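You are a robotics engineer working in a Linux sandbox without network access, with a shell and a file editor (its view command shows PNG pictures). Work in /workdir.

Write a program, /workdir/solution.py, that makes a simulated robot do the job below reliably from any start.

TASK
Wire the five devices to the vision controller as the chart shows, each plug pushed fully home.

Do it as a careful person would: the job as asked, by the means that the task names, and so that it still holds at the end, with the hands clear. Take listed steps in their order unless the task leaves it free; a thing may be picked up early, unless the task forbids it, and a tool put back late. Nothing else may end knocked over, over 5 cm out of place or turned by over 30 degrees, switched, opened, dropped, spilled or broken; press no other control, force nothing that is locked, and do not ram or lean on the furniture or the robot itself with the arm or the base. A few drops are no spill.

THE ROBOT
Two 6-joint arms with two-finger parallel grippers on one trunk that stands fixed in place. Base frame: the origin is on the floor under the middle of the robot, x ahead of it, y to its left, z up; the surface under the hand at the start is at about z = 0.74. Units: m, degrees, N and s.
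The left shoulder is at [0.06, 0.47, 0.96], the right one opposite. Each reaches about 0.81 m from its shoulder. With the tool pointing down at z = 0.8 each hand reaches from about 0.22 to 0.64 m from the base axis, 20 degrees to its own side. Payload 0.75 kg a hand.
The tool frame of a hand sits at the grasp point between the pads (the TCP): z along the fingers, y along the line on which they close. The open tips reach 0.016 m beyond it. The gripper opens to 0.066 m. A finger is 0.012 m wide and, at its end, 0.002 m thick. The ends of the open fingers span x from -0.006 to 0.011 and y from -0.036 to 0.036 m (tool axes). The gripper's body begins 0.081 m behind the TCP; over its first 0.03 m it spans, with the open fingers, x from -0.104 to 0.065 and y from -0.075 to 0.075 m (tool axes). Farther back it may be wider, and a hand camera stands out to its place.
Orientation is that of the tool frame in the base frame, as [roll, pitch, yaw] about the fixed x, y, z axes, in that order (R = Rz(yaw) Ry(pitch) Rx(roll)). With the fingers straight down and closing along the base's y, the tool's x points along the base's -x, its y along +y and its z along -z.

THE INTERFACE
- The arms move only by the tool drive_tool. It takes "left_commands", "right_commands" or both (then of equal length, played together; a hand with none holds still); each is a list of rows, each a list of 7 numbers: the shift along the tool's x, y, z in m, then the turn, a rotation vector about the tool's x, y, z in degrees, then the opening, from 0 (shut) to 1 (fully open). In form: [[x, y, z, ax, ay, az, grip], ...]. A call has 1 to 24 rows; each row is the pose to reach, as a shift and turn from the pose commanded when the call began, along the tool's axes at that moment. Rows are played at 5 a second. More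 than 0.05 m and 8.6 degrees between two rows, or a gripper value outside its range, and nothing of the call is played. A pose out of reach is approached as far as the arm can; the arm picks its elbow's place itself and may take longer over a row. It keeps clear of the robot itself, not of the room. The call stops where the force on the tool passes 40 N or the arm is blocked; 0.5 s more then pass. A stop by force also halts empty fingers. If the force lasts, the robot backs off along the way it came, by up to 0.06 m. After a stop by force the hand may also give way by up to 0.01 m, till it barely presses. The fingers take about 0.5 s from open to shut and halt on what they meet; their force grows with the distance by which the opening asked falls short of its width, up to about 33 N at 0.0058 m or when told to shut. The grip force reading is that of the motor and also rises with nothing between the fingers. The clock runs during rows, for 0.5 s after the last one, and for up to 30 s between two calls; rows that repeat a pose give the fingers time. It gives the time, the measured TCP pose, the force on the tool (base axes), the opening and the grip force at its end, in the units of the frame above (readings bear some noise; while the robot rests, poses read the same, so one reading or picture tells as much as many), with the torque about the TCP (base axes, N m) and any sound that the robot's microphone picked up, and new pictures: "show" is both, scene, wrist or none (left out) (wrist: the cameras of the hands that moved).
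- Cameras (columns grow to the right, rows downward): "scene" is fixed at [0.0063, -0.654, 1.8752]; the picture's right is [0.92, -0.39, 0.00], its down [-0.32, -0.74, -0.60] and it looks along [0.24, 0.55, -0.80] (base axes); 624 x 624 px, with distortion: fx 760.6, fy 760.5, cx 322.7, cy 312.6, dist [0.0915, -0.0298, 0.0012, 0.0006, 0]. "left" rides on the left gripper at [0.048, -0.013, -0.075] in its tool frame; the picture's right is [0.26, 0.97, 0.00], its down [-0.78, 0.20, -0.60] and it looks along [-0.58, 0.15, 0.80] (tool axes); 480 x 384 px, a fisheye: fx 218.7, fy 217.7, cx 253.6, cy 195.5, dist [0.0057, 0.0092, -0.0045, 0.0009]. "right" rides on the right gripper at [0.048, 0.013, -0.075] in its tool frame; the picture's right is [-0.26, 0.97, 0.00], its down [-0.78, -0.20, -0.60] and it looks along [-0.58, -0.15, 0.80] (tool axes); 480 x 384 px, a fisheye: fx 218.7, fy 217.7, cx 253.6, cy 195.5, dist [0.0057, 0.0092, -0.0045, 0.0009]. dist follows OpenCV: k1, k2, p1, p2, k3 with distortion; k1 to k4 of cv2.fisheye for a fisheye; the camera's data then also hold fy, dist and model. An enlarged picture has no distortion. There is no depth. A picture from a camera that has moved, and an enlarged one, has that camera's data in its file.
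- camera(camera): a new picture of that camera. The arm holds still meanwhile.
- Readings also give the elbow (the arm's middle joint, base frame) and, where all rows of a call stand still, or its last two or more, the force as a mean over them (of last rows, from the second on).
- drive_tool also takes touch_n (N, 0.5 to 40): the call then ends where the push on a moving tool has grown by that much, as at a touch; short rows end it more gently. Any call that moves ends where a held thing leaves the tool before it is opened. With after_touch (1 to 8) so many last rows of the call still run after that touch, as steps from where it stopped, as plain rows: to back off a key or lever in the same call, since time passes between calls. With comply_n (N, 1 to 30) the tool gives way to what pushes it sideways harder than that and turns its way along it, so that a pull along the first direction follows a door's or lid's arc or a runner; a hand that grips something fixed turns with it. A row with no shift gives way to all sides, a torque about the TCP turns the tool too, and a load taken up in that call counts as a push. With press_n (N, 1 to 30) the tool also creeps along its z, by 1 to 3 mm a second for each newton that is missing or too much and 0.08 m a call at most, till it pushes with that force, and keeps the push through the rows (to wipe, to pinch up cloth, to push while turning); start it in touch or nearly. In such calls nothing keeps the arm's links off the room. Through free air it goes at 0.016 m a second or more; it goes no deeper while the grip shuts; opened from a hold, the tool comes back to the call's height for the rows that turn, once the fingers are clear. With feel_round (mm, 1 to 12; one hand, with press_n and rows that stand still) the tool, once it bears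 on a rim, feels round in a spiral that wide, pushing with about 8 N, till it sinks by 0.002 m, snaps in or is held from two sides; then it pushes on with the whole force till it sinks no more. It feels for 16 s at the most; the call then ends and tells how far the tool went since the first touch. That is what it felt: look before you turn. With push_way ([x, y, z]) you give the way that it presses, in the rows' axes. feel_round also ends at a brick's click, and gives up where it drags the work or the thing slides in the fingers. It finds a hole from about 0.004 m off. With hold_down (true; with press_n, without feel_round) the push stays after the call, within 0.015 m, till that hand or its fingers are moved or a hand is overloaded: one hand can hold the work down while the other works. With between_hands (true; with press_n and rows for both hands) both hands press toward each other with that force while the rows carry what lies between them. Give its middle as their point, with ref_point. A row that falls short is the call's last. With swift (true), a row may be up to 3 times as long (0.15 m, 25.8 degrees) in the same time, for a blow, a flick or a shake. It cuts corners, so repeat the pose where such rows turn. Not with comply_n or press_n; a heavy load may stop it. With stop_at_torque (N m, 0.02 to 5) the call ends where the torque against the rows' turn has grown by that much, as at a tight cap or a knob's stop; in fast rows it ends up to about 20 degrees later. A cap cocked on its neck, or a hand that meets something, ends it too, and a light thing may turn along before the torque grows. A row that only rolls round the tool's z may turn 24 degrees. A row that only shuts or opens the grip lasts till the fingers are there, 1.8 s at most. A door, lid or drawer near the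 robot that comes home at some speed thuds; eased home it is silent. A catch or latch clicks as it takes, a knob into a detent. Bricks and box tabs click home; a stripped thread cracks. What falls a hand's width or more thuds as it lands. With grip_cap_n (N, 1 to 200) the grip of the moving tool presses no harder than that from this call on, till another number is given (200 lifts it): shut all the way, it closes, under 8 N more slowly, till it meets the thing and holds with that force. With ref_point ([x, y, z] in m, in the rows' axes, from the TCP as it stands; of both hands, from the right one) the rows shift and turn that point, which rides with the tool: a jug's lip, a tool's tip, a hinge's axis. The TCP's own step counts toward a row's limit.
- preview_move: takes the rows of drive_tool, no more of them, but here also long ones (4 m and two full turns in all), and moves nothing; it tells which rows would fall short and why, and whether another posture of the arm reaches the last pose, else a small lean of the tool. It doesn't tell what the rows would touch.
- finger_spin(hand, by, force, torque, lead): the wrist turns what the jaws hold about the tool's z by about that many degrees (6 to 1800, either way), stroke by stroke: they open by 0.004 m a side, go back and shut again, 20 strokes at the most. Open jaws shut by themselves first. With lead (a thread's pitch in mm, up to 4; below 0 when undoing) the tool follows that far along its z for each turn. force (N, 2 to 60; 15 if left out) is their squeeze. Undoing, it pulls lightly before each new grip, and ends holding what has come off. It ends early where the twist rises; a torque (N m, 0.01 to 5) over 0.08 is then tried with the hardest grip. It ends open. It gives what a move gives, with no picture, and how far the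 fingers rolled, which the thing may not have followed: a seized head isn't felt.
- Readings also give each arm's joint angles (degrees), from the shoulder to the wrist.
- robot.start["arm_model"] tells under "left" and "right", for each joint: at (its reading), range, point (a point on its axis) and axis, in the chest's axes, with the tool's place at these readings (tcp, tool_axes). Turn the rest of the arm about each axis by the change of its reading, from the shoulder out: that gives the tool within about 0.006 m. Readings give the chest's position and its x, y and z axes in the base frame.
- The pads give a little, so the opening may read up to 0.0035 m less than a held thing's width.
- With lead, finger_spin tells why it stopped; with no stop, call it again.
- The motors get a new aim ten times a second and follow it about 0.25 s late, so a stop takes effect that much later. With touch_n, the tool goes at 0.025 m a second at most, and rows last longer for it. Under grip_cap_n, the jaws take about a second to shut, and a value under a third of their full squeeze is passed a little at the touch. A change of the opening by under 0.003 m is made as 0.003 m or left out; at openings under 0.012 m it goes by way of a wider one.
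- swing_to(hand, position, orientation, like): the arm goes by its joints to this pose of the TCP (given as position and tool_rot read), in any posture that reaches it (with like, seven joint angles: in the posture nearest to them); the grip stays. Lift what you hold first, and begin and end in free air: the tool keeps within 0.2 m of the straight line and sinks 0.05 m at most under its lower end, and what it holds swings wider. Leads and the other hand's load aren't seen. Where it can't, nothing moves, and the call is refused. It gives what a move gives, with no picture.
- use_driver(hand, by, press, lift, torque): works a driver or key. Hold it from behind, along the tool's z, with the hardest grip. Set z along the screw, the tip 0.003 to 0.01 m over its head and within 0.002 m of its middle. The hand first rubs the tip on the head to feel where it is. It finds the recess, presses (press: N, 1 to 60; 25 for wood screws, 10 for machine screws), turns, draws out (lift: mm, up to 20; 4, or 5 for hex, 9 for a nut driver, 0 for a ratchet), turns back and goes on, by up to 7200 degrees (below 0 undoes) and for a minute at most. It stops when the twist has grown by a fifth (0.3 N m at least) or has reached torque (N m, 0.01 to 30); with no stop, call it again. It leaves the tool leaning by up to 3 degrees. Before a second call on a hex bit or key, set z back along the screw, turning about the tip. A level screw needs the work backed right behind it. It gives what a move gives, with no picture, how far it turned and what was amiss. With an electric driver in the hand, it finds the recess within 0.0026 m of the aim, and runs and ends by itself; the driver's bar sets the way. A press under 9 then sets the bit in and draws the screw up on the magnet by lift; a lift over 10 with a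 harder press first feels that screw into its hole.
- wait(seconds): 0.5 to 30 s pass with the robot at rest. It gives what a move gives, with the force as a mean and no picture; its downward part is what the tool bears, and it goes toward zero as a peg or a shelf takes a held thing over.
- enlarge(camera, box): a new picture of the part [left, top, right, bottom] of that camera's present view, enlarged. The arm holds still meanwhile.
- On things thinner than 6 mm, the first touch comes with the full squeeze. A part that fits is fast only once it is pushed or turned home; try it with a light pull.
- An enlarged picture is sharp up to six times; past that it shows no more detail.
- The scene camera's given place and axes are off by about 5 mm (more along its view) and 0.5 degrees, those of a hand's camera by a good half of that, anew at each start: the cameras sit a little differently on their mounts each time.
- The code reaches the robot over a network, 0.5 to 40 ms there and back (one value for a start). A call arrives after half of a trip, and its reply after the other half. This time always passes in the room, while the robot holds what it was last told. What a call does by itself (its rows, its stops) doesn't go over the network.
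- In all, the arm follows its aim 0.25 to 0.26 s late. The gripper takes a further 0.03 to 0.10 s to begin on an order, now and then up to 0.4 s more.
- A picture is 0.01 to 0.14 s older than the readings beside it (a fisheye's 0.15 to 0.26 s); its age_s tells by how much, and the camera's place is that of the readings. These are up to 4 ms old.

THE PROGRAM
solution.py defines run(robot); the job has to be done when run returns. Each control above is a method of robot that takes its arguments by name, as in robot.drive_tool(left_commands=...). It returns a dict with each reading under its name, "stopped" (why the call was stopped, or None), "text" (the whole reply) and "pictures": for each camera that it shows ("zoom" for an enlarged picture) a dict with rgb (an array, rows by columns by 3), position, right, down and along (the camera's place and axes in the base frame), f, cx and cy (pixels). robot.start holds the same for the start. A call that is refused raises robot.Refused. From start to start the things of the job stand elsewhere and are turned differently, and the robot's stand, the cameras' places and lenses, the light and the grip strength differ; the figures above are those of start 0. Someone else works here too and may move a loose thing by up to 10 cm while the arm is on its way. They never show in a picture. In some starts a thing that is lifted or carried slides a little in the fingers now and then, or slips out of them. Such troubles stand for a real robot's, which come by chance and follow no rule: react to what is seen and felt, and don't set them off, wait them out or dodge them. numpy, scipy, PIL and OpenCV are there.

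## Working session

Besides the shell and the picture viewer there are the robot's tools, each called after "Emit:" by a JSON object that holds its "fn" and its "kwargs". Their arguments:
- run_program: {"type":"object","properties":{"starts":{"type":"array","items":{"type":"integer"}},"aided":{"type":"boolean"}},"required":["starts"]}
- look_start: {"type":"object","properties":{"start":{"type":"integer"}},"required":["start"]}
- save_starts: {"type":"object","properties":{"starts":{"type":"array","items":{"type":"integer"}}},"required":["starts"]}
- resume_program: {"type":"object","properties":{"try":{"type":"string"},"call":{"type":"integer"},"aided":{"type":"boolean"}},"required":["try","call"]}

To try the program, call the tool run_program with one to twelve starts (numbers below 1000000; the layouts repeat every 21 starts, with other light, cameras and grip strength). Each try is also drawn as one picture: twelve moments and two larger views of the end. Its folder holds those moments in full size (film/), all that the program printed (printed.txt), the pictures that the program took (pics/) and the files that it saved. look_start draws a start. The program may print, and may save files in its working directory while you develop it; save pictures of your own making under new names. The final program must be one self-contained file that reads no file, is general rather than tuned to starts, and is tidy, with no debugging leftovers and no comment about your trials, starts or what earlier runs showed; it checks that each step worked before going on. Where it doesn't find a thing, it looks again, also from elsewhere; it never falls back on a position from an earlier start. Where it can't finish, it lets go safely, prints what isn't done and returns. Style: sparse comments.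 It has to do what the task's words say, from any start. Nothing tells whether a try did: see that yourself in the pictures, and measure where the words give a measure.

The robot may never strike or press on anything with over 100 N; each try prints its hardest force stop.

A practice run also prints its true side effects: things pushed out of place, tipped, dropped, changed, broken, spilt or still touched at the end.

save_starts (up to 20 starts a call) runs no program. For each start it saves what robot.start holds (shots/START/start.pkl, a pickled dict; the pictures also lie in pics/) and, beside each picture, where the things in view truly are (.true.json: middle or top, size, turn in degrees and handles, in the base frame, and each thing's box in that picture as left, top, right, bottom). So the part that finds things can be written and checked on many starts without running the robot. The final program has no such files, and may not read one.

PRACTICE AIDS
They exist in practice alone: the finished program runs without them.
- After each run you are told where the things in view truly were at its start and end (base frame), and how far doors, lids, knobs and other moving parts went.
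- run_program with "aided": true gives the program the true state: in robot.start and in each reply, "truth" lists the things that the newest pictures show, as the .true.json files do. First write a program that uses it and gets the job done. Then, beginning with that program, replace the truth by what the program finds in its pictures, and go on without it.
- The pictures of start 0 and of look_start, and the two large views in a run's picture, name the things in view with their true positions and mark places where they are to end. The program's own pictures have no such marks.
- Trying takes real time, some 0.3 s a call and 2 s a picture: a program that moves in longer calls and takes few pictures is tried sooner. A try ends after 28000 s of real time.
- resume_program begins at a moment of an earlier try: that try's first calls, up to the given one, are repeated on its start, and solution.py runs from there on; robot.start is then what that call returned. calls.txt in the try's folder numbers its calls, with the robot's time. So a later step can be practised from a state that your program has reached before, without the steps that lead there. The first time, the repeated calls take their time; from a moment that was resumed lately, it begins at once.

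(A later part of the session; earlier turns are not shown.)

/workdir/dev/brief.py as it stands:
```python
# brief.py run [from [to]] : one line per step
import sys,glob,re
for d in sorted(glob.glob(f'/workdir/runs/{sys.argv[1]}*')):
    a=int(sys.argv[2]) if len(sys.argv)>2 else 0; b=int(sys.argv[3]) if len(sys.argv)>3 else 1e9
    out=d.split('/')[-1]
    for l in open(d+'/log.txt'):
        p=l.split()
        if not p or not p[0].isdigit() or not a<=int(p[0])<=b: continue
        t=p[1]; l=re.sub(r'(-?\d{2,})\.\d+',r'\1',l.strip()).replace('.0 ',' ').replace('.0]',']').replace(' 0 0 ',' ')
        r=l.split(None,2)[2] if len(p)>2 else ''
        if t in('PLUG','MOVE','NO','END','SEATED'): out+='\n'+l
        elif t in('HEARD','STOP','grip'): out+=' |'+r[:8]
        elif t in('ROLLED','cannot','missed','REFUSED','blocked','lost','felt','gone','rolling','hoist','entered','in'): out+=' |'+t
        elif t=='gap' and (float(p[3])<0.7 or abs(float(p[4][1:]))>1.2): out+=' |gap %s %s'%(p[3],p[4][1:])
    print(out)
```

```bash
cd /workdir && cat src/80_job.py
```

```text
# ---------------------------------------------------------------- plugging in

# newtons, and degrees by which the plug is rocked
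PUSHES = ((6, 0), (10, 0), (13, 0), (16, 0), (19, 0), (22, 0), (22, 1.5), (22, -1.5), (25, 0), (25, 2), (25, -2), (28, 0))


class Plugging(Bench):

    def align(self, arm, kind, held, y, belief):
        """Looks between the fingers: corrects the arm's pose by the lettering and the plug's by its outline."""
        pic = arm.look((place(self.rig, [0, y, 0.016]) + place(arm.pose @ held, kind.middle)) / 2, 140)
        guess = inv(self.rig) @ arm.camera
        if belief is None:
            prior = spread(0.003, 0.5 * DEG)
        else:
            step = inv(guess) @ belief[0]
            drift = 0.2 * MM + 0.015 * np.linalg.norm(step[:3, 3])
            prior = np.linalg.inv(adjoint(step) @ np.linalg.inv(belief[1]) @ adjoint(step).T + np.linalg.inv(spread(drift, 0.1 * DEG)))
        camera, info, good = fit_face([pic], guess, prior, (0.006, 0.002, 0.0012))
        before = arm.pose @ held @ shift(kind.tip)  #D
        arm.fix = self.rig @ camera @ inv(arm.mount) @ inv(arm.model(arm.q))
        log('face', len(good), (arm.pose @ held @ shift(kind.tip) - before)[:3, 3] * 1000)  #D
        return self.refit(arm, pic, kind, held), (camera, prior + info)

    def refit(self, arm, pic, kind, held):
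        """The plug's pose in the fingers, or None where they have lost it."""
        if arm.width < kind.height - 0.004:
            return None
        fits = [fit_plug(arm, pic, kind, arm.pose @ held, spread((0.002, 0.0005, 0.0015), np.array([2, 4, 1]) * DEG), (12, 8, 5, 3, 3))]
        if fits[0][1] < 0.7:
            fits += [fit_plug(arm, pic, kind, arm.pose @ held @ shift(x) @ turn(1, a * DEG),
                              spread((0.004, 0.0007, 0.003), np.array([3, 10, 2]) * DEG), (24, 16, 8, 5, 3, 3))
                     for x in (-0.003, 0.003) for a in (-10, 10)]
        P, share = max(fits, key=lambda f: f[1])
        show_plug(arm, pic, kind, P)  #D
        log('held', share, inv(held) @ inv(arm.pose) @ P)  #D
        return inv(arm.pose) @ P if share > 0.4 else held

    def at(self, kind, held, y, roll, depth, up=0.0):
        """The tool's pose with the held plug's tip that deep in the socket at y."""
        return self.socket(y) @ shift(depth - kind.tip, 0, up) @ turn(0, roll) @ inv(held)

    def tip(self, arm, kind, held, y):
        """Where the held plug's tip is in the frame of the socket at y."""
        return place(inv(self.socket(y)) @ arm.pose @ held, [kind.tip, 0, 0])

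    def push(self, arm, T, nose, newtons, way=None):
        """Heads for T, ready to bear that force on the nose along the sockets' axis; the waist gives 6.3 N m at most."""
        q = arm.posture(T)
        if q is None:
            return False
        along, across = self.rig[:3, 0] @ jacobian(arm.hand, q, nose), self.rig[:3, 1] @ jacobian(arm.hand, q, nose)
        sideways = (np.clip(newtons * along[0], -6.3, 6.3) - newtons * along[0]) / across[0]
        return arm.follow([q], step=0.012, torque=newtons * along + sideways * across, way=way, learn=0)

    def press_home(self, arm, kind, held, y, roll, way=None, most=28):
        """Pushes a plug that has entered its socket harder and harder until it snaps in."""
        heard, nose = len(self.heard), place(held, [kind.tip / 2, 0, 0])
        for newtons, rock in PUSHES:
            depth = min(self.tip(arm, kind, held, y)[0] + 0.004, kind.tip + MM)
            T = self.socket(y) @ turn(2, rock * DEG) @ inv(self.socket(y)) @ self.at(kind, held, y, roll, depth)
            moved = self.push(arm, T, nose, newtons, way)
            log('push', newtons, lie(inv(self.socket(y)) @ arm.pose @ held @ shift(kind.tip)), arm.force)  #D
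            astray = np.linalg.norm(self.tip(arm, kind, held, y)[1:]) > 0.004
            if not moved or astray or 'snap' in self.heard[heard:] or newtons >= most or np.linalg.norm(arm.force) > 37:
                break
        self.push(arm, arm.pose, nose, 5)
        log('relax', self.tip(arm, kind, held, y) * 1000, arm.force)  #D
        return 'snap' in self.heard[heard:]

    def insert(self, arm, kind, held, y, roll):
        """Plugs the held plug into the socket at y; returns whether to leave it there, and the grip on it."""
        def at(depth, up=0.0):
            return self.at(kind, held, y, roll, depth, up)

        def tip():
            return self.tip(arm, kind, held, y)

        def state(tag): log(tag, lie(inv(self.socket(y)) @ arm.pose @ held @ shift(kind.tip)), 'F', arm.force, 'w', arm.width * 1000)  #D
        self.travel(arm, at(-0.035, 0.02), step=0.025)
        held, belief = self.align(arm, kind, held, y, None)
        for attempt in range(4):
            if held is None or not self.reaches(arm, at(kind.tip), kind.width, 0):
                break
            arm.anchor()
            arm.move(at(-0.014, 0.001), step=0.012)
            state('near')  #D
            held, belief = self.align(arm, kind, held, y, belief)
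            if held is None:
                break
            way = arm.run_up(at(-0.013), at(-0.005))
            state('at')  #D
            held, belief = self.align(arm, kind, held, y, belief)
            if held is None:
                break
            for _ in range(4):
                if np.linalg.norm(tip()[1:]) > 0.45 * MM:
                    way = arm.run_up(at(-0.011), at(-0.003))
                    state('at')  #D
            heard = len(self.heard)
            for depth, newtons in ((0.001, 0), (0.003, 2), (0.005, 4)):
                if tip()[0] < 0.0025:
                    self.push(arm, at(depth), place(held, [kind.tip, 0, 0]), newtons, way)
                    state('touch')  #D
            if tip()[0] < 0.002 and np.linalg.norm(tip()[1:]) < 0.003:
                self.call('drive_tool', **{arm.hand + '_commands': [[0] * 7] * 2}, press_n=8, feel_round=3, push_way=held[:3, 0].tolist())
                state('felt')  #D
                arm.drift()
                arm.command = frame(None, 0.003 * self.rig[:3, 0]) @ arm.command
                arm.anchor()
                state('anchored')  #D
            snapped = 'snap' in self.heard[heard:]
            if snapped or tip()[0] > 0.002 and np.linalg.norm(tip()[1:]) < 0.004:
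                snapped |= self.press_home(arm, kind, held, y, roll, way, 6 if snapped else 28)
            if not snapped:
                held, belief = self.align(arm, kind, held, y, belief)
            if snapped or held is None or tip()[0] > 0.005 and np.linalg.norm(tip()[1:]) < 0.003:
                if not snapped: log('entered')  #D
                return True, held
            state('missed')  #D
            arm.move(frame(None, -self.rig[:3, 0] * (max(0, tip()[0]) + 0.004)) @ arm.pose, at(-0.02, 0.002), step=0.008, learn=0)
        return False, held

    def gap(self, arm, kind, y):
        """How far a picture shows the plug standing out of the socket at y; None where it shows no plug there."""
        arm.fix = np.eye(4)
        pic = arm.look(place(self.rig, [-0.01, y, 0.003]), 170)
        camera, _, good = fit_face([pic], inv(self.rig) @ arm.camera, spread(0.004, 0.7 * DEG), (0.009, 0.003, 0.0012))
        arm.fix = self.rig @ camera @ inv(arm.mount) @ inv(arm.model(arm.q))
        fits = []
        for out, yaw in ((0, 0), (0, 8), (0, -8), (kind.tip / 2, 0), (kind.tip / 2, 8), (kind.tip / 2, -8)):
            if not fits or max(share for _, share in fits) < 0.8:
                fits.append(fit_plug(arm, pic, kind, self.socket(y) @ turn(2, yaw * DEG) @ shift(-out),
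                                     spread((0.004, 0.0007, 0.0007), np.array([3, 4, 5]) * DEG)))
        P, share = max(fits, key=lambda f: f[1])
        show_plug(arm, pic, kind, P)  #D
        log('gap', len(good), share, lie(inv(self.socket(y)) @ P))  #D
        return -(inv(self.socket(y)) @ P)[0, 3] if share > 0.45 and len(good) > 2 else None

    def grips(self, kind, y):
        """The ways to serve the socket at y, best first: (cost, arm, pitch, roll about the plug)."""
        grips = []
        for arm in self.arms.values():
            lever = abs(self.socket(y)[1, 3] - shoulder(arm.hand)[1])
            for pitch in np.arange(15, 41, 5) * DEG:
                for roll in np.array([0, -15, -30] if kind.round else [0]) * DEG * SIDE[arm.hand]:
                    poses = [self.socket(y) @ shift(x, 0, z) @ turn(0, roll) @ grasp(kind, pitch) for x, z in ((0.003, 0), (-0.05, 0.02))]
                    if all(self.reaches(arm, T, kind.width + SPARE) for T in poses):
                        cost = sum(strain(arm.posture(T)) for T in poses) + abs(pitch / DEG - 28) / 15 + abs(roll) * 2 + 5 * lever
                        grips.append((cost, arm, pitch, roll))
        return sorted(grips, key=lambda g: g[0])

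    def confirm(self, arm, kind, y, pitch, roll, slack):
        """From just above a plug in its socket: sees that it is home, and pushes it home if it isn't."""
        G, gap = turn(0, roll) @ grasp(kind, pitch), None
        for attempt in range(4):
            gap = self.gap(arm, kind, y)
            if attempt == 3 or gap is not None and gap < slack + 0.25 * MM * attempt:
                break
            if gap is None:
                arm.move(self.socket(y) @ shift(-0.02 - 0.008 * attempt, 0.004 * (-1) ** attempt, 0.045) @ G, opening=0.045)
                continue
            P = self.socket(y) @ shift(-gap)
            arm.move(shift(z=0.018) @ P @ G, step=0.015, opening=kind.width + SPARE)
            arm.move(P @ G, step=0.008)
            held = squared(inv(arm.pose) @ P @ turn(0, roll))
            arm.grip(0, rows=3)
            self.press_home(arm, kind, held, y, roll, most=13 + 3 * attempt if gap < 0.002 else 28)
            self.let_go(arm, kind)
        return gap is not None and gap < 0.002

    def revisit(self, kind, y):
        """Goes to see whether a plug is home in the socket at y."""
        self.seated.pop(y, None)
        _, arm, pitch, roll = self.grips(kind, y)[0]
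        arm.fix = np.eye(4)
        self.travel(arm, self.socket(y) @ shift(-0.01, 0, 0.04) @ turn(0, roll) @ grasp(kind, pitch), kind.width + SPARE)
        if self.confirm(arm, kind, y, pitch, roll, 0.6 * MM):
            self.seated[y] = kind


# ---------------------------------------------------------------- the job

ORDER = ('white', 'red', 'blue', 'yellow', 'green')


class Errand:
    """A loose end, the socket that it is for, the ways to serve that socket and the cost of doing it first."""

    def __init__(self, job, end, other):
        self.end, self.other, self.cost = end, other, 0.0
        sockets = job.free_sockets(end.kind)
        self.y = min(sockets, key=abs)
        if other:
            # The left end goes to the left socket, or the lead would twist; the near socket comes first, to drag it least.
            self.y = max(sockets) if end.offside(other, end.plug[:3, 3]) > 0 else min(sockets)
            self.cost = 4 * (not other.seen) + min(5, 25 * max(0, np.linalg.norm((job.socket(self.y) - other.plug)[:2, 3]) - 0.3))
            self.cost += 14 * end.endangers(other, job.socket(self.y)[:3, 3])
        self.grips = job.grips(end.kind, self.y)
        self.handles = sorted(job.handles(end), key=lambda h: h[0])


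class Job(Plugging):

    def free_sockets(self, kind):
        return [y for y in (DEVICES[kind.device], PORTS[kind.device]) if y not in self.seated]

    def direct(self, errand):
        """The grasps that serve both to pick a plug up and to plug it in: (cost, action, its arguments)."""
        for cost, handle in errand.handles:
            if handle.body and handle.clear and 0.015 < handle.back < 0.022 and not handle.covered():
                cost += errand.cost + 3 * (handle.lift > 0) - errand.grips[0][0]
                option = self.easiest(handle, [(cost + c + abs(lean) * 6, arm, pitch, lean, roll) for c, arm, pitch, roll in errand.grips[:10]
                                               for lean in handle.leans() if abs(lean) < (25 if handle.shape.round else 15) * DEG])
                if option:
                    yield option[0], self.plug_in, errand, handle, *option[1:]

    def indirect(self, errand, limit):
        """The grasps with which to move an end to a better place, as far as they cost less than the limit."""
        tried = 0
        for cost, handle in errand.handles:
            cost += errand.cost + 2.5 + 0.3 * self.steps[handle.end.kind.colour]
            if tried >= 6 or cost + 1 > limit:
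                break
            liked = 25 * DEG if handle.body and not handle.lift else 10 * DEG
            pitches = np.array([30, 20, 10, 0, -10, -20][:3 if handle.shape is BOOT else 4 if handle.lift else 6]) * DEG
            for arm in self.arms.values():
                option = self.easiest(handle, [(cost + 2 * abs(p - liked * (abs(a) < 15 * DEG)) + 4 * abs(a), arm, p, a)
                                               for p in pitches for a in handle.leans()])
                if option and option[0] < limit:
                    tried += 1
                    total, _, pitch, lean = option
                    if handle.end.hangs:
                        goal = self.hoisting(arm, handle)
                        action, price = self.hoist, 2 * (9 - len(goal)) + sum(strain(arm.posture(T)) for T in goal) / 3
                    else:
                        held = inv(handle.tool(pitch, lean * (not handle.body)))
                        price, T = self.resting_place(arm, handle, held, errand.grips, errand.other)
                        action, goal = self.relocate, [] if T is None else T @ held
                    log('option', arm.hand, errand.y, total, price, handle.back, handle.along)  #D
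                    if len(goal) and total + price < limit:
                        limit = total + price
                        yield limit, action, errand, handle, arm, pitch, lean, goal

    def put_back(self, errand, handle, arm, held, upright):
        """Lays down a plug that can't go in as it is held, with its cord stretched if it lay on its side."""
        arm.fix = np.eye(4)
        T = self.resting_place(arm, handle, held, errand.grips, errand.other, not upright)[1]
        T = handle.at @ inv(held) if T is None else T
        self.lay(arm, handle.shape, T if upright else self.rolled_over(arm, handle.shape, held, T))

    def plug_in(self, errand, handle, arm, pitch, lean, roll):
        kind, y = handle.shape, errand.y
        log('PLUG', kind.colour, arm.hand, y, lie(handle.at)[[0, 1, 5]], (handle.back, handle.lift), np.array([pitch, lean, roll]) / DEG)  #D
        taken = self.pick(arm, handle, pitch, lean)
        if taken is None:
            return False
        _, held, upright = taken
        arm.move(above(arm.pose, 0.035), step=0.012, hold=0, learn=0)
        entered, held = self.insert(arm, kind, held, y, roll) if upright else (False, held)
        if held is not None and not entered:
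            self.put_back(errand, handle, arm, held, upright)
            return False
        self.let_go(arm, kind)
        if entered and self.confirm(arm, kind, y, pitch, roll, 1.3 * MM):
            self.seated[y], self.steps[kind.colour] = kind, 0
        return y in self.seated

    def relocate(self, errand, handle, arm, pitch, lean, F):
        log('MOVE', handle.end.kind.colour, arm.hand, errand.y, lie(handle.at)[[0, 1, 5]], ('tow' if handle.tows() else 'cord') + ' %.3f' % handle.along if handle.shape is CORD else (round(handle.back, 3), handle.lift), np.array([pitch, lean]) / DEG, 'to', lie(F)[[0, 1, 5]])  #D
        taken = self.pick(arm, handle, pitch, lean)
        if taken is None:
            return False
        seen, held, upright = taken
        if seen.covered() and not handle.tows():
            out = frame(None, -0.04 * handle.forward() * seen.at[:3, 0] + [0, 0, 0.01]) @ arm.pose
            if self.reaches(arm, out, handle.shape.width):
                arm.move(above(arm.pose, 0.008), out, step=0.012, hold=0, learn=0)
        arm.move(above(arm.pose, 0.035), step=0.012, hold=0, learn=0)
        T = F @ (inv(held) if handle.body else handle.tool(pitch, lean))
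        if upright and self.reaches(arm, shift(z=0.005) @ T, handle.shape.width + SPARE, 0):
            self.lay(arm, handle.shape, T)
        else:
            self.put_back(errand, handle, arm, held, upright)
        return upright

    def hoist(self, errand, handle, arm, pitch, lean, poses):
        log('MOVE', handle.end.kind.colour, arm.hand, errand.y, lie(handle.at)[[0, 1, 5]], 'hoist %.3f' % handle.along, np.array([pitch, lean]) / DEG, len(poses), 'to', lie(poses[-1])[[0, 1, 2]])  #D
        if self.pick(arm, handle, pitch, lean) is None:
            return False
        arm.move(above(arm.pose, 0.03), step=0.012, hold=0, learn=0)
        arm.move(*poses, step=0.02, learn=0)
        log('lay', lie(arm.pose), arm.width * 1000)  #D
        self.let_go(arm, CORD)
        return True

    def step(self, kind):
        """One move toward this lead's plugs being home."""
        ends = self.loose_ends(kind)
        for y in self.free_sockets(kind):
            if any(end.shows_at(self.socket(y)) for end in ends):
                log('in socket', y)  #D
                self.revisit(kind, y)
                if y in self.seated:
                    return
        errands = [Errand(self, end, next((e for e in ends if e is not end), None)) for end in ends]
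        errands = sorted((errand for errand in errands if errand.grips), key=lambda e: e.cost)
        plans = [plan for errand in errands for plan in self.direct(errand)]
        for errand in errands:
            plans += self.indirect(errand, min([plan[0] for plan in plans] + [100]))
        log('errands', *[(e.y, round(float(e.cost), 1)) for e in errands], *['%.1f' % p[0] + p[1].__name__[0] for p in plans])  #D
        if not plans: log('NO PLAN')  #D
        if plans:
            _, action, errand, handle, *how = min(plans, key=lambda plan: plan[0])
            if not action(errand, handle, *how):
                self.failed.append((handle.style, handle.point))

    def stand_down(self):
        """Lays down whatever a hand still holds and raises both hands."""
        for arm in self.arms.values():
            if arm.opening == 0 and arm.width > 0.002:
                x, _, z = place(arm.pose, PAD)
                back = shift(min(0, self.rig[0, 3] - 0.1 - x)) @ arm.pose
                arm.move(back, shift(z=TABLE + 0.01 - z) @ back, step=0.012, learn=0)
                arm.grip(arm.width + SPARE, rows=2)
            self.park(arm)

    def check_all(self):
        self.heard = ''
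        for y, kind in sorted(self.seated.items()):
            self.revisit(kind, y)

    def work(self):
        checked = False
        for _ in range(120):
            pending = [KINDS[c] for c in ORDER if self.free_sockets(KINDS[c]) and self.steps[c] < 18]
            if 'pop' in self.heard or not pending and not checked:
                self.check_all()
                checked = True
            elif pending:
                kind, checked = min(pending, key=lambda k: self.steps[k.colour] // 9), False
                checkpoint(self, kind.colour)  #D
                self.steps[kind.colour] += 1
                try:
                    self.step(kind)
                except self.robot.Refused as refusal:
                    print('Refused:', refusal)
                    self.stand_down()
            else:
                break

    def undone(self):
        return [f'{kind.colour} lead to the {name} {kind.device} socket' for kind in KINDS.values()
                for name, sockets in (("device's", DEVICES), ("controller's", PORTS)) if sockets[kind.device] not in self.seated]


def run(robot):
    job = Job(robot)
    try:
        if job.set_up():
            job.work()
    finally:
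        job.stand_down()
        print('Not done: ' + '; '.join(job.undone()) if job.undone() else 'All ten plugs are home.')
        log('SEATED', len(job.seated), job.steps)  #D
        checkpoint(job, 'end')  #D
        show_table(job, job.overlook(0.17), [])  #D
```

```bash
cd /workdir && cat src/60_cell.py src/65_table.py src/40_space.py
```

```text
# ---------------------------------------------------------------- the work cell

class Cell:
    """Both arms, the rig's place and the calibration that ties them together."""

    def __init__(self, robot):
        self.robot, self.heard = robot, ''
        self.arms = {h: Arm(self, h) for h in HANDS}
        self.views, self.seated = [], {}
        self.rig = shift(0.52, 0, SOCKET_Z)

    def call(self, name, **arguments):
        reply = getattr(self.robot, name)(**arguments)
        self.heard += str(reply.get('heard') or '')
        if reply.get('heard'): log('HEARD', reply['heard'])  #D
        if 'left_position' in reply:
            for arm in self.arms.values():
                arm.note(reply)
        return reply

    def remember(self, arm, camera, info):
        slack = np.linalg.inv(spread(0.8 * MM, 0.2 * DEG))
        weight = np.linalg.inv(np.linalg.inv(info + spread(1, 10)) * 0.15 + slack)
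        self.views.append((arm, arm.q.copy(), camera, inv(arm.mount), np.linalg.cholesky(weight).T))

    def calibrate(self):
        """Fits the rig's place and both arms' joint offsets to all views of the lettering."""
        def rig_at(x):
            return shift(x[0], x[1], SOCKET_Z) @ turn(2, x[2])

        def errors(x):
            rig = rig_at(x)
            return np.array([L @ untwist(inv(rig @ camera) @ arm.model(q, x[3 + 6 * HANDS.index(arm.hand):][:6]) @ inv(back))
                             for arm, q, camera, back, L in self.views])

        usual = np.r_[0.52, np.zeros(14)]
        prior = 1 / np.r_[0.05, 0.1, 3 * DEG, np.tile([1.2, 0.8, 0.8, 3, 3, 3], 2) * DEG] ** 2
        x = np.r_[self.rig[:2, 3], heading(self.rig), *(self.arms[h].offsets for h in HANDS)]
        for i in range(4):
            e = errors(x)
            w = np.repeat(1 / (1 + (e ** 2).sum(1) / 30) if i > 1 else np.ones(len(e)), 6)
            if i in (0, 1):
                J = np.stack([(errors(x + k * 1e-6) - e).ravel() for k in np.eye(15)], 1) / 1e-6
            x -= np.linalg.solve(J.T @ (J * w[:, None]) + np.diag(prior), J.T @ (w * e.ravel()) + prior * (x - usual))
        self.rig = rig_at(x)
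        for i, h in enumerate(HANDS):
            self.arms[h].offsets, self.arms[h].fix = x[3 + 6 * i:][:6], np.eye(4)
        return np.linalg.norm(errors(x), axis=1)

    def room(self, T, width):
        """The hand's least distance from the rig and the plugs in it."""
        plugs = [((-0.038, y - 0.009, -0.006), (0, y + 0.009, 0.006)) for y in self.seated]
        return box_distance(place(inv(self.rig) @ T, hand_points(width)), np.array([*RIG_BOXES, *plugs]))

    def socket(self, y):
        return self.rig @ shift(0, y)

    def reaches(self, arm, T, width, clear=0.004):
        """Whether the hand can stand at T; the robot keeps its own guess of the hand off the platform too."""
        q = arm.posture(T)
        if ease(q) <= 0:
            return False
        X = hand_points(width)
        return (place(T, X)[:, 2].min() > TABLE - 0.004 and place(T, HOUSING)[:, 2].min() > TABLE + 0.01
                and self.room(T, width) > clear
                and box_distance(place(T, X), PLATFORM) > 0.005 + clear
                and box_distance(place(forward(arm.hand, q), X), PLATFORM) > 0.009 + clear)

    def travel(self, arm, T, opening=None, height=0.83, step=0.04):
        """Takes the tool to T over whatever stands between, with the other arm out of the way."""
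        for other in self.arms.values():
            if other is not arm:
                self.park(other)
        return self.carry(arm, T, opening, height, step)

    def carry(self, arm, T, opening, height, step):
        def raised(q, z):
            q = q.copy()
            for _ in range(3):
                tool = arm.model(q)
                q[1] -= max(0, z - tool[2, 3]) / np.linalg.norm((tool[:3, 3] - shoulder(arm.hand))[:2])
            return q

        goal, width = arm.posture(T), max(arm.opening, arm.width, opening or 0)
        if goal is None:
            return False
        for z in height + np.array([0, 0.02, 0.04, 0.07, 0.1, 0.14, 0.18]):
            corners = [raised(arm.q, z), raised(goal, z), goal]
            way = [arm.model(q) for q in sweep(arm.hand, *corners[:2], 0.025)]
            if all(A[2, 3] > height - 0.015 and self.room(A, width) > 0.012
                   and box_distance(place(A, hand_points(width)), PLATFORM) > 0.02 for A in way):
                break
        if arm.adrift:
            arm.follow(corners[:1], hold=0, step=step)
            arm.anchor()
        corners = [q for q, before in zip(corners, [arm.q] + corners) if np.abs(q - before).max() > 0.3 * DEG]
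        return arm.follow(corners or [goal], step=step, opening=opening)

    def park(self, arm):
        """Raises the hand out of the other's way, to where its camera overlooks its half of the table."""
        if not arm.parked:
            s = SIDE[arm.hand]
            arm.fix = np.eye(4)
            T = shift(0.335, 0.22 * s, 1.17) @ tool_axes(0, -15 * DEG * s)
            if not self.carry(arm, T, None, 0.86, 0.048):
                self.carry(arm, T, None, 0.9, 0.048)
            arm.grip(0)
            arm.parked = True

    def find_outlook(self, arm):
        """Corrects the parked camera's pose by the controller's lettering."""
        self.park(arm)
        y = -0.05 * SIDE[arm.hand]
        pics = [arm.look(place(self.rig, [0, v, 0.005]), 80) for v in (0, y)]
        guess = inv(self.rig) @ arm.camera
        start, _, good = search_face(pics[0], guess)
        found = np.concatenate([good, match_face(pics[1:], start, 0.003)]) if len(good) >= 8 else []
        if len(found):
            camera, _, good = solve_face(guess, found, spread(0.002, 1.5 * DEG))
            arm.outlook = self.rig @ camera @ inv(guess) @ inv(self.rig)
            log('outlook', arm.hand, len(found), len(good), inv(guess) @ camera)  #D
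        for pic in pics: show('outlook', pic)  #D

    def sight(self, arm, y, wide=False):
        """Looks at the lettering round y on the rig and adds the view to the calibration."""
        pics = [arm.look(place(self.rig, [0, y, 0.005]), 200)]
        guess = inv(self.rig) @ arm.camera
        camera, info, good = fit_face(pics, guess, spread(0.02, 0.1), (0.008, 0.003, 0.0012))
        if wide or len(good) < 8:
            camera, info, good = max((camera, info, good), search_face(pics[0], guess), key=lambda f: len(f[2]))
            camera, info, good = fit_face(pics, camera, spread(0.02, 0.1), (0.002, 0.0012))
        log('sight', arm.hand, y, len(good), inv(guess) @ camera)  #D
        if len(good) < (16 if wide else 7):
            return False
        self.remember(arm, camera, info)
        self.calibrate()
        return True

    def set_up(self):
        """Finds each camera's place on its hand, the rig's place and the arms' offsets."""
        for arm in self.arms.values():
            arm.find_mount(arm.lens)
            for x, y in ((0.36, 0.36), (0.3, 0.45), (0.4, 0.25)):
                self.carry(arm, shift(x, y * SIDE[arm.hand], 0.98) @ tool_axes(-15 * DEG), 0.066, 0.95, 0.048)
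                if arm.find_mount(arm.look(arm.pose[:3, 3], 200)) > 0.75:
                    break
        if not all(self.survey_rig(arm) for arm in self.arms.values()):
            return False
        for arm in self.arms.values():
            self.find_outlook(arm)
        return True

    def survey_rig(self, arm):
        s = SIDE[arm.hand]
        for x, y, z in ((0.38, 0.06, 0.9), (0.4, -0.02, 0.89), (0.38, 0.12, 0.89), (0.42, 0.04, 0.87)):
            self.travel(arm, shift(x, y * s, z) @ tool_axes(55 * DEG, -15 * DEG * s), step=0.048)
            if self.sight(arm, np.clip(-self.rig[1, 3], -0.06, 0.06), wide=True):
                break
        else:
            return False
        for y, aside, pitch, yaw in ((0.066, 0.0, 30, 0), (0.11, -0.05, 25, 35), (0.19, 0.08, 20, -40), (0.3, 0.0, 20, 0)):
            T = self.rig @ shift(-0.08, (y + aside) * s, 0.06) @ tool_axes(pitch * DEG, yaw * DEG * s)
            if self.reaches(arm, T, 0.066) and self.travel(arm, T):
                self.sight(arm, min((v for _, v in LABELS), key=lambda v: abs(v - y * s)))
        log('rig', lie(self.rig), [a.offsets / DEG for a in self.arms.values()], self.calibrate())  #D
        return True


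# ---------------------------------------------------------------- leads on the table

CORD_RADIUS, CORD_STEP = 2.3 * MM, 5 * MM
CORD_Z = TABLE + CORD_RADIUS
EDGE = 0.17


class View:
    """A hand camera's picture, placed in the room."""

    def __init__(self, arm, pic, rig):
        fix = arm.outlook if arm.parked else np.eye(4)
        self.pic, self.camera, self.rig = pic, fix @ arm.camera, rig
        self.eye, self.back = self.camera[:3, 3], inv(self.camera)
        rows, columns = pic.gray.shape
        ground = self.ground(np.stack(np.meshgrid(np.arange(0, columns, 4), np.arange(0, rows, 4)), -1))
        self.low, self.high = ground.min((0, 1))[:2], ground.max((0, 1))[:2]
        table = (place(inv(rig), ground)[..., 0] < -0.006) & (ground[..., 0] > EDGE)
        table = cv2.resize(table.astype(np.float32), (columns, rows))
        self.open = np.ones((rows, columns), np.float32)
        self.paint(self.open, fix @ arm.pose, fingers(arm.width), 1)
        self.colours = {colour: likeness(pic.rgb, colour, arm.wood).astype(np.float32) for colour in KINDS}
        pale_blue = likeness(pic.rgb, 'pale blue', arm.wood).astype(np.float32) * table
        self.colours['blue'] = np.maximum(self.colours['blue'], pale_blue)
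        fringes = cv2.dilate(np.maximum(self.colours['blue'], self.colours['green']), np.ones((7, 7), np.uint8))
        self.colours['white'] *= table * (1 - fringes)

    def pixels(self, X):
        return self.pic.project(place(self.back, X))

    def ground(self, uv, z=TABLE):
        rays = self.pic.rays(uv) @ self.camera[:3, :3].T
        return self.eye + rays * ((z - self.eye[2]) / np.minimum(rays[..., 2:], -0.2))

    def read(self, image, X):
        uv = self.pixels(X).astype(np.float32)
        return cv2.remap(image, uv[..., 0], uv[..., 1], cv2.INTER_LINEAR)

    def paint(self, image, T, solids, margin):
        for solid in solids:
            if place(self.back @ T, solid)[:, 2].min() > 0.01:
                outline = np.int32(hull(self.pic, self.back @ T, solid)[1])
                cv2.fillConvexPoly(image, outline, 0)
                cv2.polylines(image, [outline], True, 0, 2 * margin + 1)

    def clutter(self, end):
        """How much each pixel looks like a lead, leaving out this plug and its own cord."""
        kind, colours = end.kind, dict(self.colours)
        own, white = colours[kind.colour].copy(), colours['white'].copy()
        per_mm = self.pic.f[0] * MM / np.linalg.norm(end.plug[:3, 3] - self.eye)
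        margin = int(1 + 1.5 * per_mm)
        colours['white'], colours[kind.colour] = white, own
        self.paint(own, end.plug, [kind.body, kind.sleeve, kind.stub, kind.pin], margin)
        self.paint(white, end.plug, [kind.pin], margin)
        for F in end.cord:
            self.paint(own, F, [CORD.body], margin)
        size = 1 + int(1.5 * per_mm)
        return cv2.morphologyEx(np.max(list(colours.values()), 0), cv2.MORPH_OPEN, np.ones((size, size), np.uint8))

    def plugs(self, kind, seats, low=(EDGE, -0.7), high=(0.62, 0.7)):
        """The plugs of this kind that lie on the table: (score, pose), best first."""
        low, high = np.maximum(low, self.low), np.minimum(high, self.high)
        if (high - low).min() < 0.02:
            return []
        z, found, image = TABLE + kind.height / 2, [], self.colours[kind.colour].copy()
        for S in seats:
            self.paint(image, S, [kind.body, kind.sleeve], 3)
        grid = table_grid(low, high, MM, z)
        colour = self.read(image, grid) * (place(inv(self.rig), grid)[..., 0] < 0.005)
        depth = cv2.distanceTransform((colour > 0.5).astype(np.uint8), cv2.DIST_L2, 5) * MM
        for _ in range(5):
            j, i = np.unravel_index(depth.argmax(), depth.shape)
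            if depth[j, i] < 4.6 * MM:
                break
            cv2.circle(depth, (int(i), int(j)), 19, 0, -1)
            near = table_grid(grid[j, i] - 0.056, grid[j, i] + 0.0565, MM, z)
            lies = best_lie(self.read(image, near), near, kind, self.eye)
            top = max(score for score, _ in lies)
            lies = [(score + self.tail(kind, P), P) for score, P in lies if score > top - 0.15]
            score, P = max(lies, key=lambda lie: lie[0])
            if score > 0.5:
                found.append((score, P))
        return distinct(found, kind)

    def tail(self, kind, P):
        """A small bonus for a cord that leaves the plug's rear."""
        fan = table_grid((-0.026, -0.008), (-0.011, 0.0085), 0.002, -0.002) - [kind.length, 0, 0]
        return 0.15 * (self.read(self.colours[kind.colour], place(P, fan)).max(0).mean() - 1)


def look_up(views, images, X, unseen=0.0):
    """Values at these points from the first of the views that shows each."""
    values = np.full(X.shape[:-1], unseen, np.float32)
    for view, image in list(zip(views, images))[::-1]:
        values = np.where(view.read(view.open, X) > 0.9, view.read(image, X), values)
    return values


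def distinct(found, kind):
    found = sorted(found, key=lambda f: -f[0])
    return [f for i, f in enumerate(found) if all(apart(f[1], g[1], kind) > 0.014 for g in found[:i])]


def trace(views, colour, start, angle, length=0.9, beneath=0.0):
    """Frames along a cord from a point and a heading on, for so far beneath other leads; their x points back."""
    turns, ahead = np.arange(-36, 37, 4) * DEG, np.arange(3, 38, 2) * MM
    own, others = [view.colours[colour] for view in views], [np.max(list(view.colours.values()), 0) for view in views]
    points, shown = [np.r_[start[:2], CORD_Z]], 1
    for _ in range(int(length / CORD_STEP)):
        ways = np.c_[np.cos(angle + turns), np.sin(angle + turns), 0 * turns]
        X = points[-1] + ways[:, None] * ahead[:, None]
        seen = look_up(views, own, X)
        score = np.maximum(seen[:, :10].mean(1), 0.6 * seen[:, 9:].mean(1) - 0.5 * turns ** 2)
        hidden = score.max() < 0.25 and (len(points) - shown) * CORD_STEP < beneath
        if hidden:
            score = 0.4 * look_up(views, others, X)[:, :10].mean(1) + score
        score = np.convolve(score, [0.25, 0.5, 0.25], 'same') - 0.25 * turns ** 2
        if score.max() < 0.22:
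            break
        weights = np.maximum(score - score.max() + 0.08, 0) * (np.abs(turns - turns[score.argmax()]) < 17 * DEG)
        angle += weights @ turns / weights.sum()
        points.append(points[-1] + CORD_STEP * np.array([np.cos(angle), np.sin(angle), 0]))
        shown = shown if hidden else len(points)
    ways = [points[max(i - 2, 0)] - points[min(i + 2, shown - 1)] for i in range(shown)]
    return [frame(None, p) @ turn(2, np.arctan2(w[1], w[0])) for p, w in zip(points[1:], ways[1:])]


class End:
    """A loose end of a lead: its plug, or where its cord goes out of sight, and the cord from there on."""

    def __init__(self, kind, views, plug, cord=None):
        self.kind, self.views, self.plug, self.seen = kind, views, plug, cord is None
        if self.seen:
            cord = trace(views, kind.colour, place(plug, [-kind.length - 0.004, 0, 0]), heading(plug) + np.pi, 0.3, 0.1)
        self.cord, self.hangs = cord, not self.seen and plug[0, 3] < EDGE + 0.05
        self.images = [view.clutter(self) for view in views]

    def clutter(self, X, unseen=0.0):
        return look_up(self.views, self.images, X, unseen).mean()

    def shows_at(self, S):
        """Whether the plug that seems to lie on the table may as well be in this socket."""
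        view, middle = self.views[0], self.kind.middle
        X = view.ground(view.pixels(place(S, middle)), self.plug[2, 3])
        return self.seen and np.linalg.norm(X - place(self.plug, middle)) < 0.025

    def behind(self, length):
        """The point of the cord that far behind the plug."""
        last = self.cord[:int(length / CORD_STEP)][-1] if self.cord else self.plug
        return place(last, [min(0, len(self.cord) * CORD_STEP - length), 0, 0])

    def endangers(self, other, X):
        """From 0 to 1, how likely taking this plug to X is to push the other one over the table's edge."""
        if not (self.seen and other.seen and other.plug[0, 3] < self.plug[0, 3]):
            return 0.0
        return ramp(other.plug[0, 3], 0.255, 0.23) * ramp((X[1] - self.plug[1, 3]) * np.sign(other.plug[1, 0]), 0.0, 0.08)

    def offside(self, other, X):
        """How far the other end lies to the right of this one's cord, were its plug at X."""
        bend = (self.behind(0.22) + other.behind(0.22)) / 2
        return np.cross(other.plug[:3, 3] - bend, unit(X - bend))[2]


# ---------------------------------------------------------------- the hand's shape and the room it has

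def fingers(width):
    one = np.array([[7.7, 0, 16.2], [7.7, 2, 16.2], [-2.1, 0, 15.8], [-2.1, 2, 15.8], [17.7, 4.4, -30], [17.7, 19.7, -30],
                    [-18.2, 4.4, -30], [-18.2, 18, -30]]) * MM + [0, width / 2 + 0.1 * MM, 0]
    return [one, one * [1, -1, 1]]


PAD = np.array([0.003, 0, 0.012])


def box_skin(low, high, step=12):
    axes = [np.linspace(a, b, int((b - a) / step) + 2) for a, b in zip(low, high)]
    X = np.stack(np.meshgrid(*axes), -1).reshape(-1, 3)
    return X[((X == low) | (X == high)).sum(1) >= 2] * MM


HOUSING = np.concatenate([box_skin(*b) for b in (
    ((-40, -75, -100), (27, 75, -75)), ((-122, -22, -137), (-68, 22, -93)), ((37, -25, -93), (60, 25, -70)),
    ((-45, -30, -135), (20, 30, -100)), ((-35, -35, -235), (35, 35, -135)))])
FINGER = np.concatenate([box_skin((-31, 4, -75), (26, 30, -46))] +
                        [fingers(0)[0][:4] * (1 - t) + fingers(0)[0][4:] * t for t in np.linspace(0, 1.3, 7)])
# boxes in the rig frame, mm
RIG_BOXES = np.array([
    ((0, -132, -45), (108, 132, 43)), ((0, -223, -45), (54, -167, 32)), ((0, -381, -45), (59, -279, 31)),
    ((47, -418, 24), (88, -242, 83)), ((59, -418, 83), (88, -242, 112)), ((66, -418, 112), (88, -242, 137)),
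    ((0, 350, -45), (49, 400, 31)), ((8, 358, 31), (41, 392, 68)), ((0, 242, -45), (73, 318, 44)),
    ((0, 166, -45), (44, 210, 31)), ((12, 164, 31), (29, 212, 74)), ((-4, -440, -45), (117, 430, -37)),
    ((127, -342, -45), (391, 342, 293))]) * MM
PLATFORM = np.array([((-1, -1, 0.768), (0.175, 1, 0.833))])


def hand_points(width):
    one = FINGER + [0, width / 2, 0]
    return np.concatenate([HOUSING, one, one * [1, -1, 1]])


def box_distance(X, boxes):
    d = np.maximum(boxes[:, 0] - X[:, None], X[:, None] - boxes[:, 1])
    return (np.linalg.norm(np.maximum(d, 0), axis=-1) + np.minimum(d.max(-1), 0)).min()


def ease(q):
    """How far a posture is from the joints' limits and from the stretched elbow and wrist, in radians."""
    if q is None:
        return -1.0
    low, high = np.array([-170, -95, 32, -160, 8, -170]) * DEG, np.array([170, 69, 172, 160, 124, 170]) * DEG
    return np.minimum(q - low, high - q).min()
```

```bash
cd /workdir && python3 dev/brief.py 021_start18 90 125; grep -n "STOP" runs/021_start18/printed.txt | head -20; ls runs/021_start18
```

```text
021_start18
99 MOVE white right -0.066 [503 -197 -70] (0.038, 0.0) [20 10] to [420 -240 -76] |6.2 |right st
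118 PLUG white right -0.066 [439 -267 -80] (0.016, 0) [30 0 -0] |16
calls.txt
ck0038.pkl
ck0051.pkl
ck0091.pkl
ck0112.pkl
ck0142.pkl
ck0170.pkl
ck0186.pkl
ck0213.pkl
ck0267.pkl
ck0301.pkl
ck0331.pkl
ck0348.pkl
ck0376.pkl
ck0391.pkl
ck0442.pkl
ck0460.pkl
ck0477.pkl
ck0493.pkl
ck0510.pkl
ck0526.pkl
ck0542.pkl
ck0557.pkl
ck0572.pkl
ck0587.pkl
ck0602.pkl
ck0617.pkl
ck0632.pkl
ck0647.pkl
ck0662.pkl
ck0677.pkl
ck0692.pkl
ck0708.pkl
ck0779.pkl
d0034_outlook.jpg
d0038_outlook.jpg
d0042_white.jpg
d0044_white.jpg
d0057_white.jpg
d0059_white.jpg
d0064_white.jpg
d0066_white.jpg
d0068_white.jpg
d0076_white.jpg
d0079_white.jpg
d0081_white.jpg
d0091_white.jpg
d0103_white.jpg
d0105_white.jpg
d0120_white.jpg
d0122_white.jpg
d0127_white.jpg
d0129_white.jpg
d0131_white.jpg
d0142_white.jpg
d0148_red.jpg
d0150_red.jpg
d0156_red.jpg
d0158_red.jpg
d0160_red.jpg
d0170_red.jpg
d0176_red.jpg
d0178_red.jpg
d0192_red.jpg
d0194_red.jpg
d0199_red.jpg
d0201_red.jpg
d0203_red.jpg
d0213_red.jpg
d0220_blue.jpg
d0222_blue.jpg
d0228_blue.jpg
d0230_blue.jpg
d0232_blue.jpg
d0240_blue.jpg
d0243_blue.jpg
d0245_blue.jpg
d0249_blue.jpg
d0252_blue.jpg
d0254_blue.jpg
d0267_blue.jpg
d0274_blue.jpg
d0276_blue.jpg
d0282_blue.jpg
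d0284_blue.jpg
d0286_blue.jpg
d0301_blue.jpg
d0307_yellow.jpg
d0309_yellow.jpg
d0315_yellow.jpg
d0317_yellow.jpg
d0319_yellow.jpg
d0331_yellow.jpg
d0339_cord.jpg
d0354_yellow.jpg
d0356_yellow.jpg
d0361_yellow.jpg
d0363_yellow.jpg
d0365_yellow.jpg
d0376_yellow.jpg
d0382_green.jpg
d0384_green.jpg
d0398_green.jpg
d0400_green.jpg
d0406_green.jpg
d0408_green.jpg
d0410_green.jpg
d0429_green.jpg
d0432_green.jpg
d0442_green.jpg
d0449_green.jpg
d0451_green.jpg
d0469_cord.jpg
d0484_green.jpg
d0486_green.jpg
d0500_green.jpg
d0502_green.jpg
d0517_green.jpg
d0519_green.jpg
d0533_green.jpg
d0535_green.jpg
d0548_green.jpg
d0550_green.jpg
d0563_green.jpg
d0565_green.jpg
d0578_green.jpg
d0580_green.jpg
d0593_green.jpg
d0595_green.jpg
d0608_green.jpg
d0610_green.jpg
d0623_green.jpg
d0625_green.jpg
d0638_green.jpg
d0640_green.jpg
d0653_green.jpg
d0655_green.jpg
d0668_green.jpg
d0670_green.jpg
d0683_green.jpg
d0685_green.jpg
d0698_green.jpg
d0700_green.jpg
d0715_green.jpg
d0717_green.jpg
d0730_blue.jpg
d0732_white.jpg
d0751_white.jpg
d0753_blue.jpg
d0755_white.jpg
d0757_yellow.jpg
d0761_red.jpg
d0771_red.jpg
d0773_yellow.jpg
d0775_red.jpg
d0777_green.jpg
film
film.png
k0044_close_white.pkl
k0059_close_white.pkl
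k0105_close_white.pkl
k0122_close_white.pkl
k0150_close_red.pkl
k0178_close_red.pkl
k0194_close_red.pkl
k0222_close_blue.pkl
k0276_close_blue.pkl
k0309_close_yellow.pkl
k0356_close_yellow.pkl
k0384_close_green.pkl
k0400_close_green.pkl
k0451_close_green.pkl
k0486_close_green.pkl
k0502_close_green.pkl
k0519_close_green.pkl
k0535_close_green.pkl
k0550_close_green.pkl
k0565_close_green.pkl
k0580_close_green.pkl
k0595_close_green.pkl
k0610_close_green.pkl
k0625_close_green.pkl
k0640_close_green.pkl
k0655_close_green.pkl
k0670_close_green.pkl
k0685_close_green.pkl
k0700_close_green.pkl
k0717_close_green.pkl
log.pkl
log.txt
pics
printed.txt
solution.py
t0040.jpg
t0055.jpg
t0099.jpg
t0118.jpg
t0146.jpg
t0174.jpg
t0190.jpg
t0217.jpg
t0271.jpg
t0305.jpg
t0335.jpg
t0352.jpg
t0380.jpg
t0395.jpg
t0446.jpg
t0465.jpg
t0481.jpg
t0497.jpg
t0515.jpg
t0531.jpg
t0546.jpg
t0561.jpg
t0576.jpg
t0591.jpg
t0606.jpg
t0621.jpg
t0636.jpg
t0651.jpg
t0666.jpg
t0681.jpg
t0696.jpg
t0713.jpg
t0781.jpg
```

```bash
cd /workdir && awk '$1>=99 && $1<=119' runs/021_start18/log.txt | cut -c1-260; sed -n 100,120p runs/021_start18/calls.txt | cut -c1-220; cat runs/021_start18/printed.txt | tail -20 | cut -c1-300
```

```text
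99 ends white 0.56 (True, '[503.8 -197.2 -70.0]', 36)
99 option right -0.066 6.53 0.953 0.038 0
99 option right -0.066 6.99 0.863 0 0.015
99 option right -0.066 7.24 0.847 0 0.025
99 errands (-0.066, 0.0) 7.5r
99 MOVE white right -0.066 [503.8 -197.2 -70.0] (0.038, 0.0) [20.0 10.0] to [420.0 -240.0 -76.5]
103 lying [0.97, 0.46] 0.968 [509.6 -211.7 745.0 0.9 0.3 -69.6]
103 hindrance 0.038 0.0198
105 lying [0.93, 0.21] 0.934 [509.4 -211.4 745.9 0.4 0.2 -69.6]
106 down [-3.2 1.2 -1.3] [-7.8 -5.5 4.7]
107 grip 6.2
110 STOP right stopped in row 5 (right hand): the force on the tool passed its limit at 213 N (the readings are from after the stop); the commanded pose is now the measured one []
110 lay [408.8 -202.3 759.9 169.4 19.7 99.9] 2.2
112 CHECKPOINT white
118 ends white 0.84 (True, '[439.4 -267.9 -80.0]', 43)
118 errands (-0.066, 0.0) 0.1p 0.7p 4.6p
118 PLUG white right -0.066 [439.4 -267.9 -80.0] (0.016, 0) [30.0 0.0 -0.0]
100 175.8 s drive_tool
101 176.9 s drive_tool
102 181.2 s drive_tool
103 181.2 s enlarge
104 183.0 s drive_tool
105 183.0 s enlarge
106 184.2 s drive_tool
107 185.4 s drive_tool
108 186.8 s drive_tool
109 189.3 s drive_tool
110 191.0 s drive_tool
111 192.1 s drive_tool
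112 193.4 s drive_tool
113 194.4 s drive_tool
114 195.1 s swing_to
115 199.3 s drive_tool
116 200.0 s drive_tool
117 200.0 s enlarge
118 200.1 s enlarge
119 207.1 s drive_tool
120 207.1 s enlarge
Not done: green lead to the controller's CAMERA socket
```

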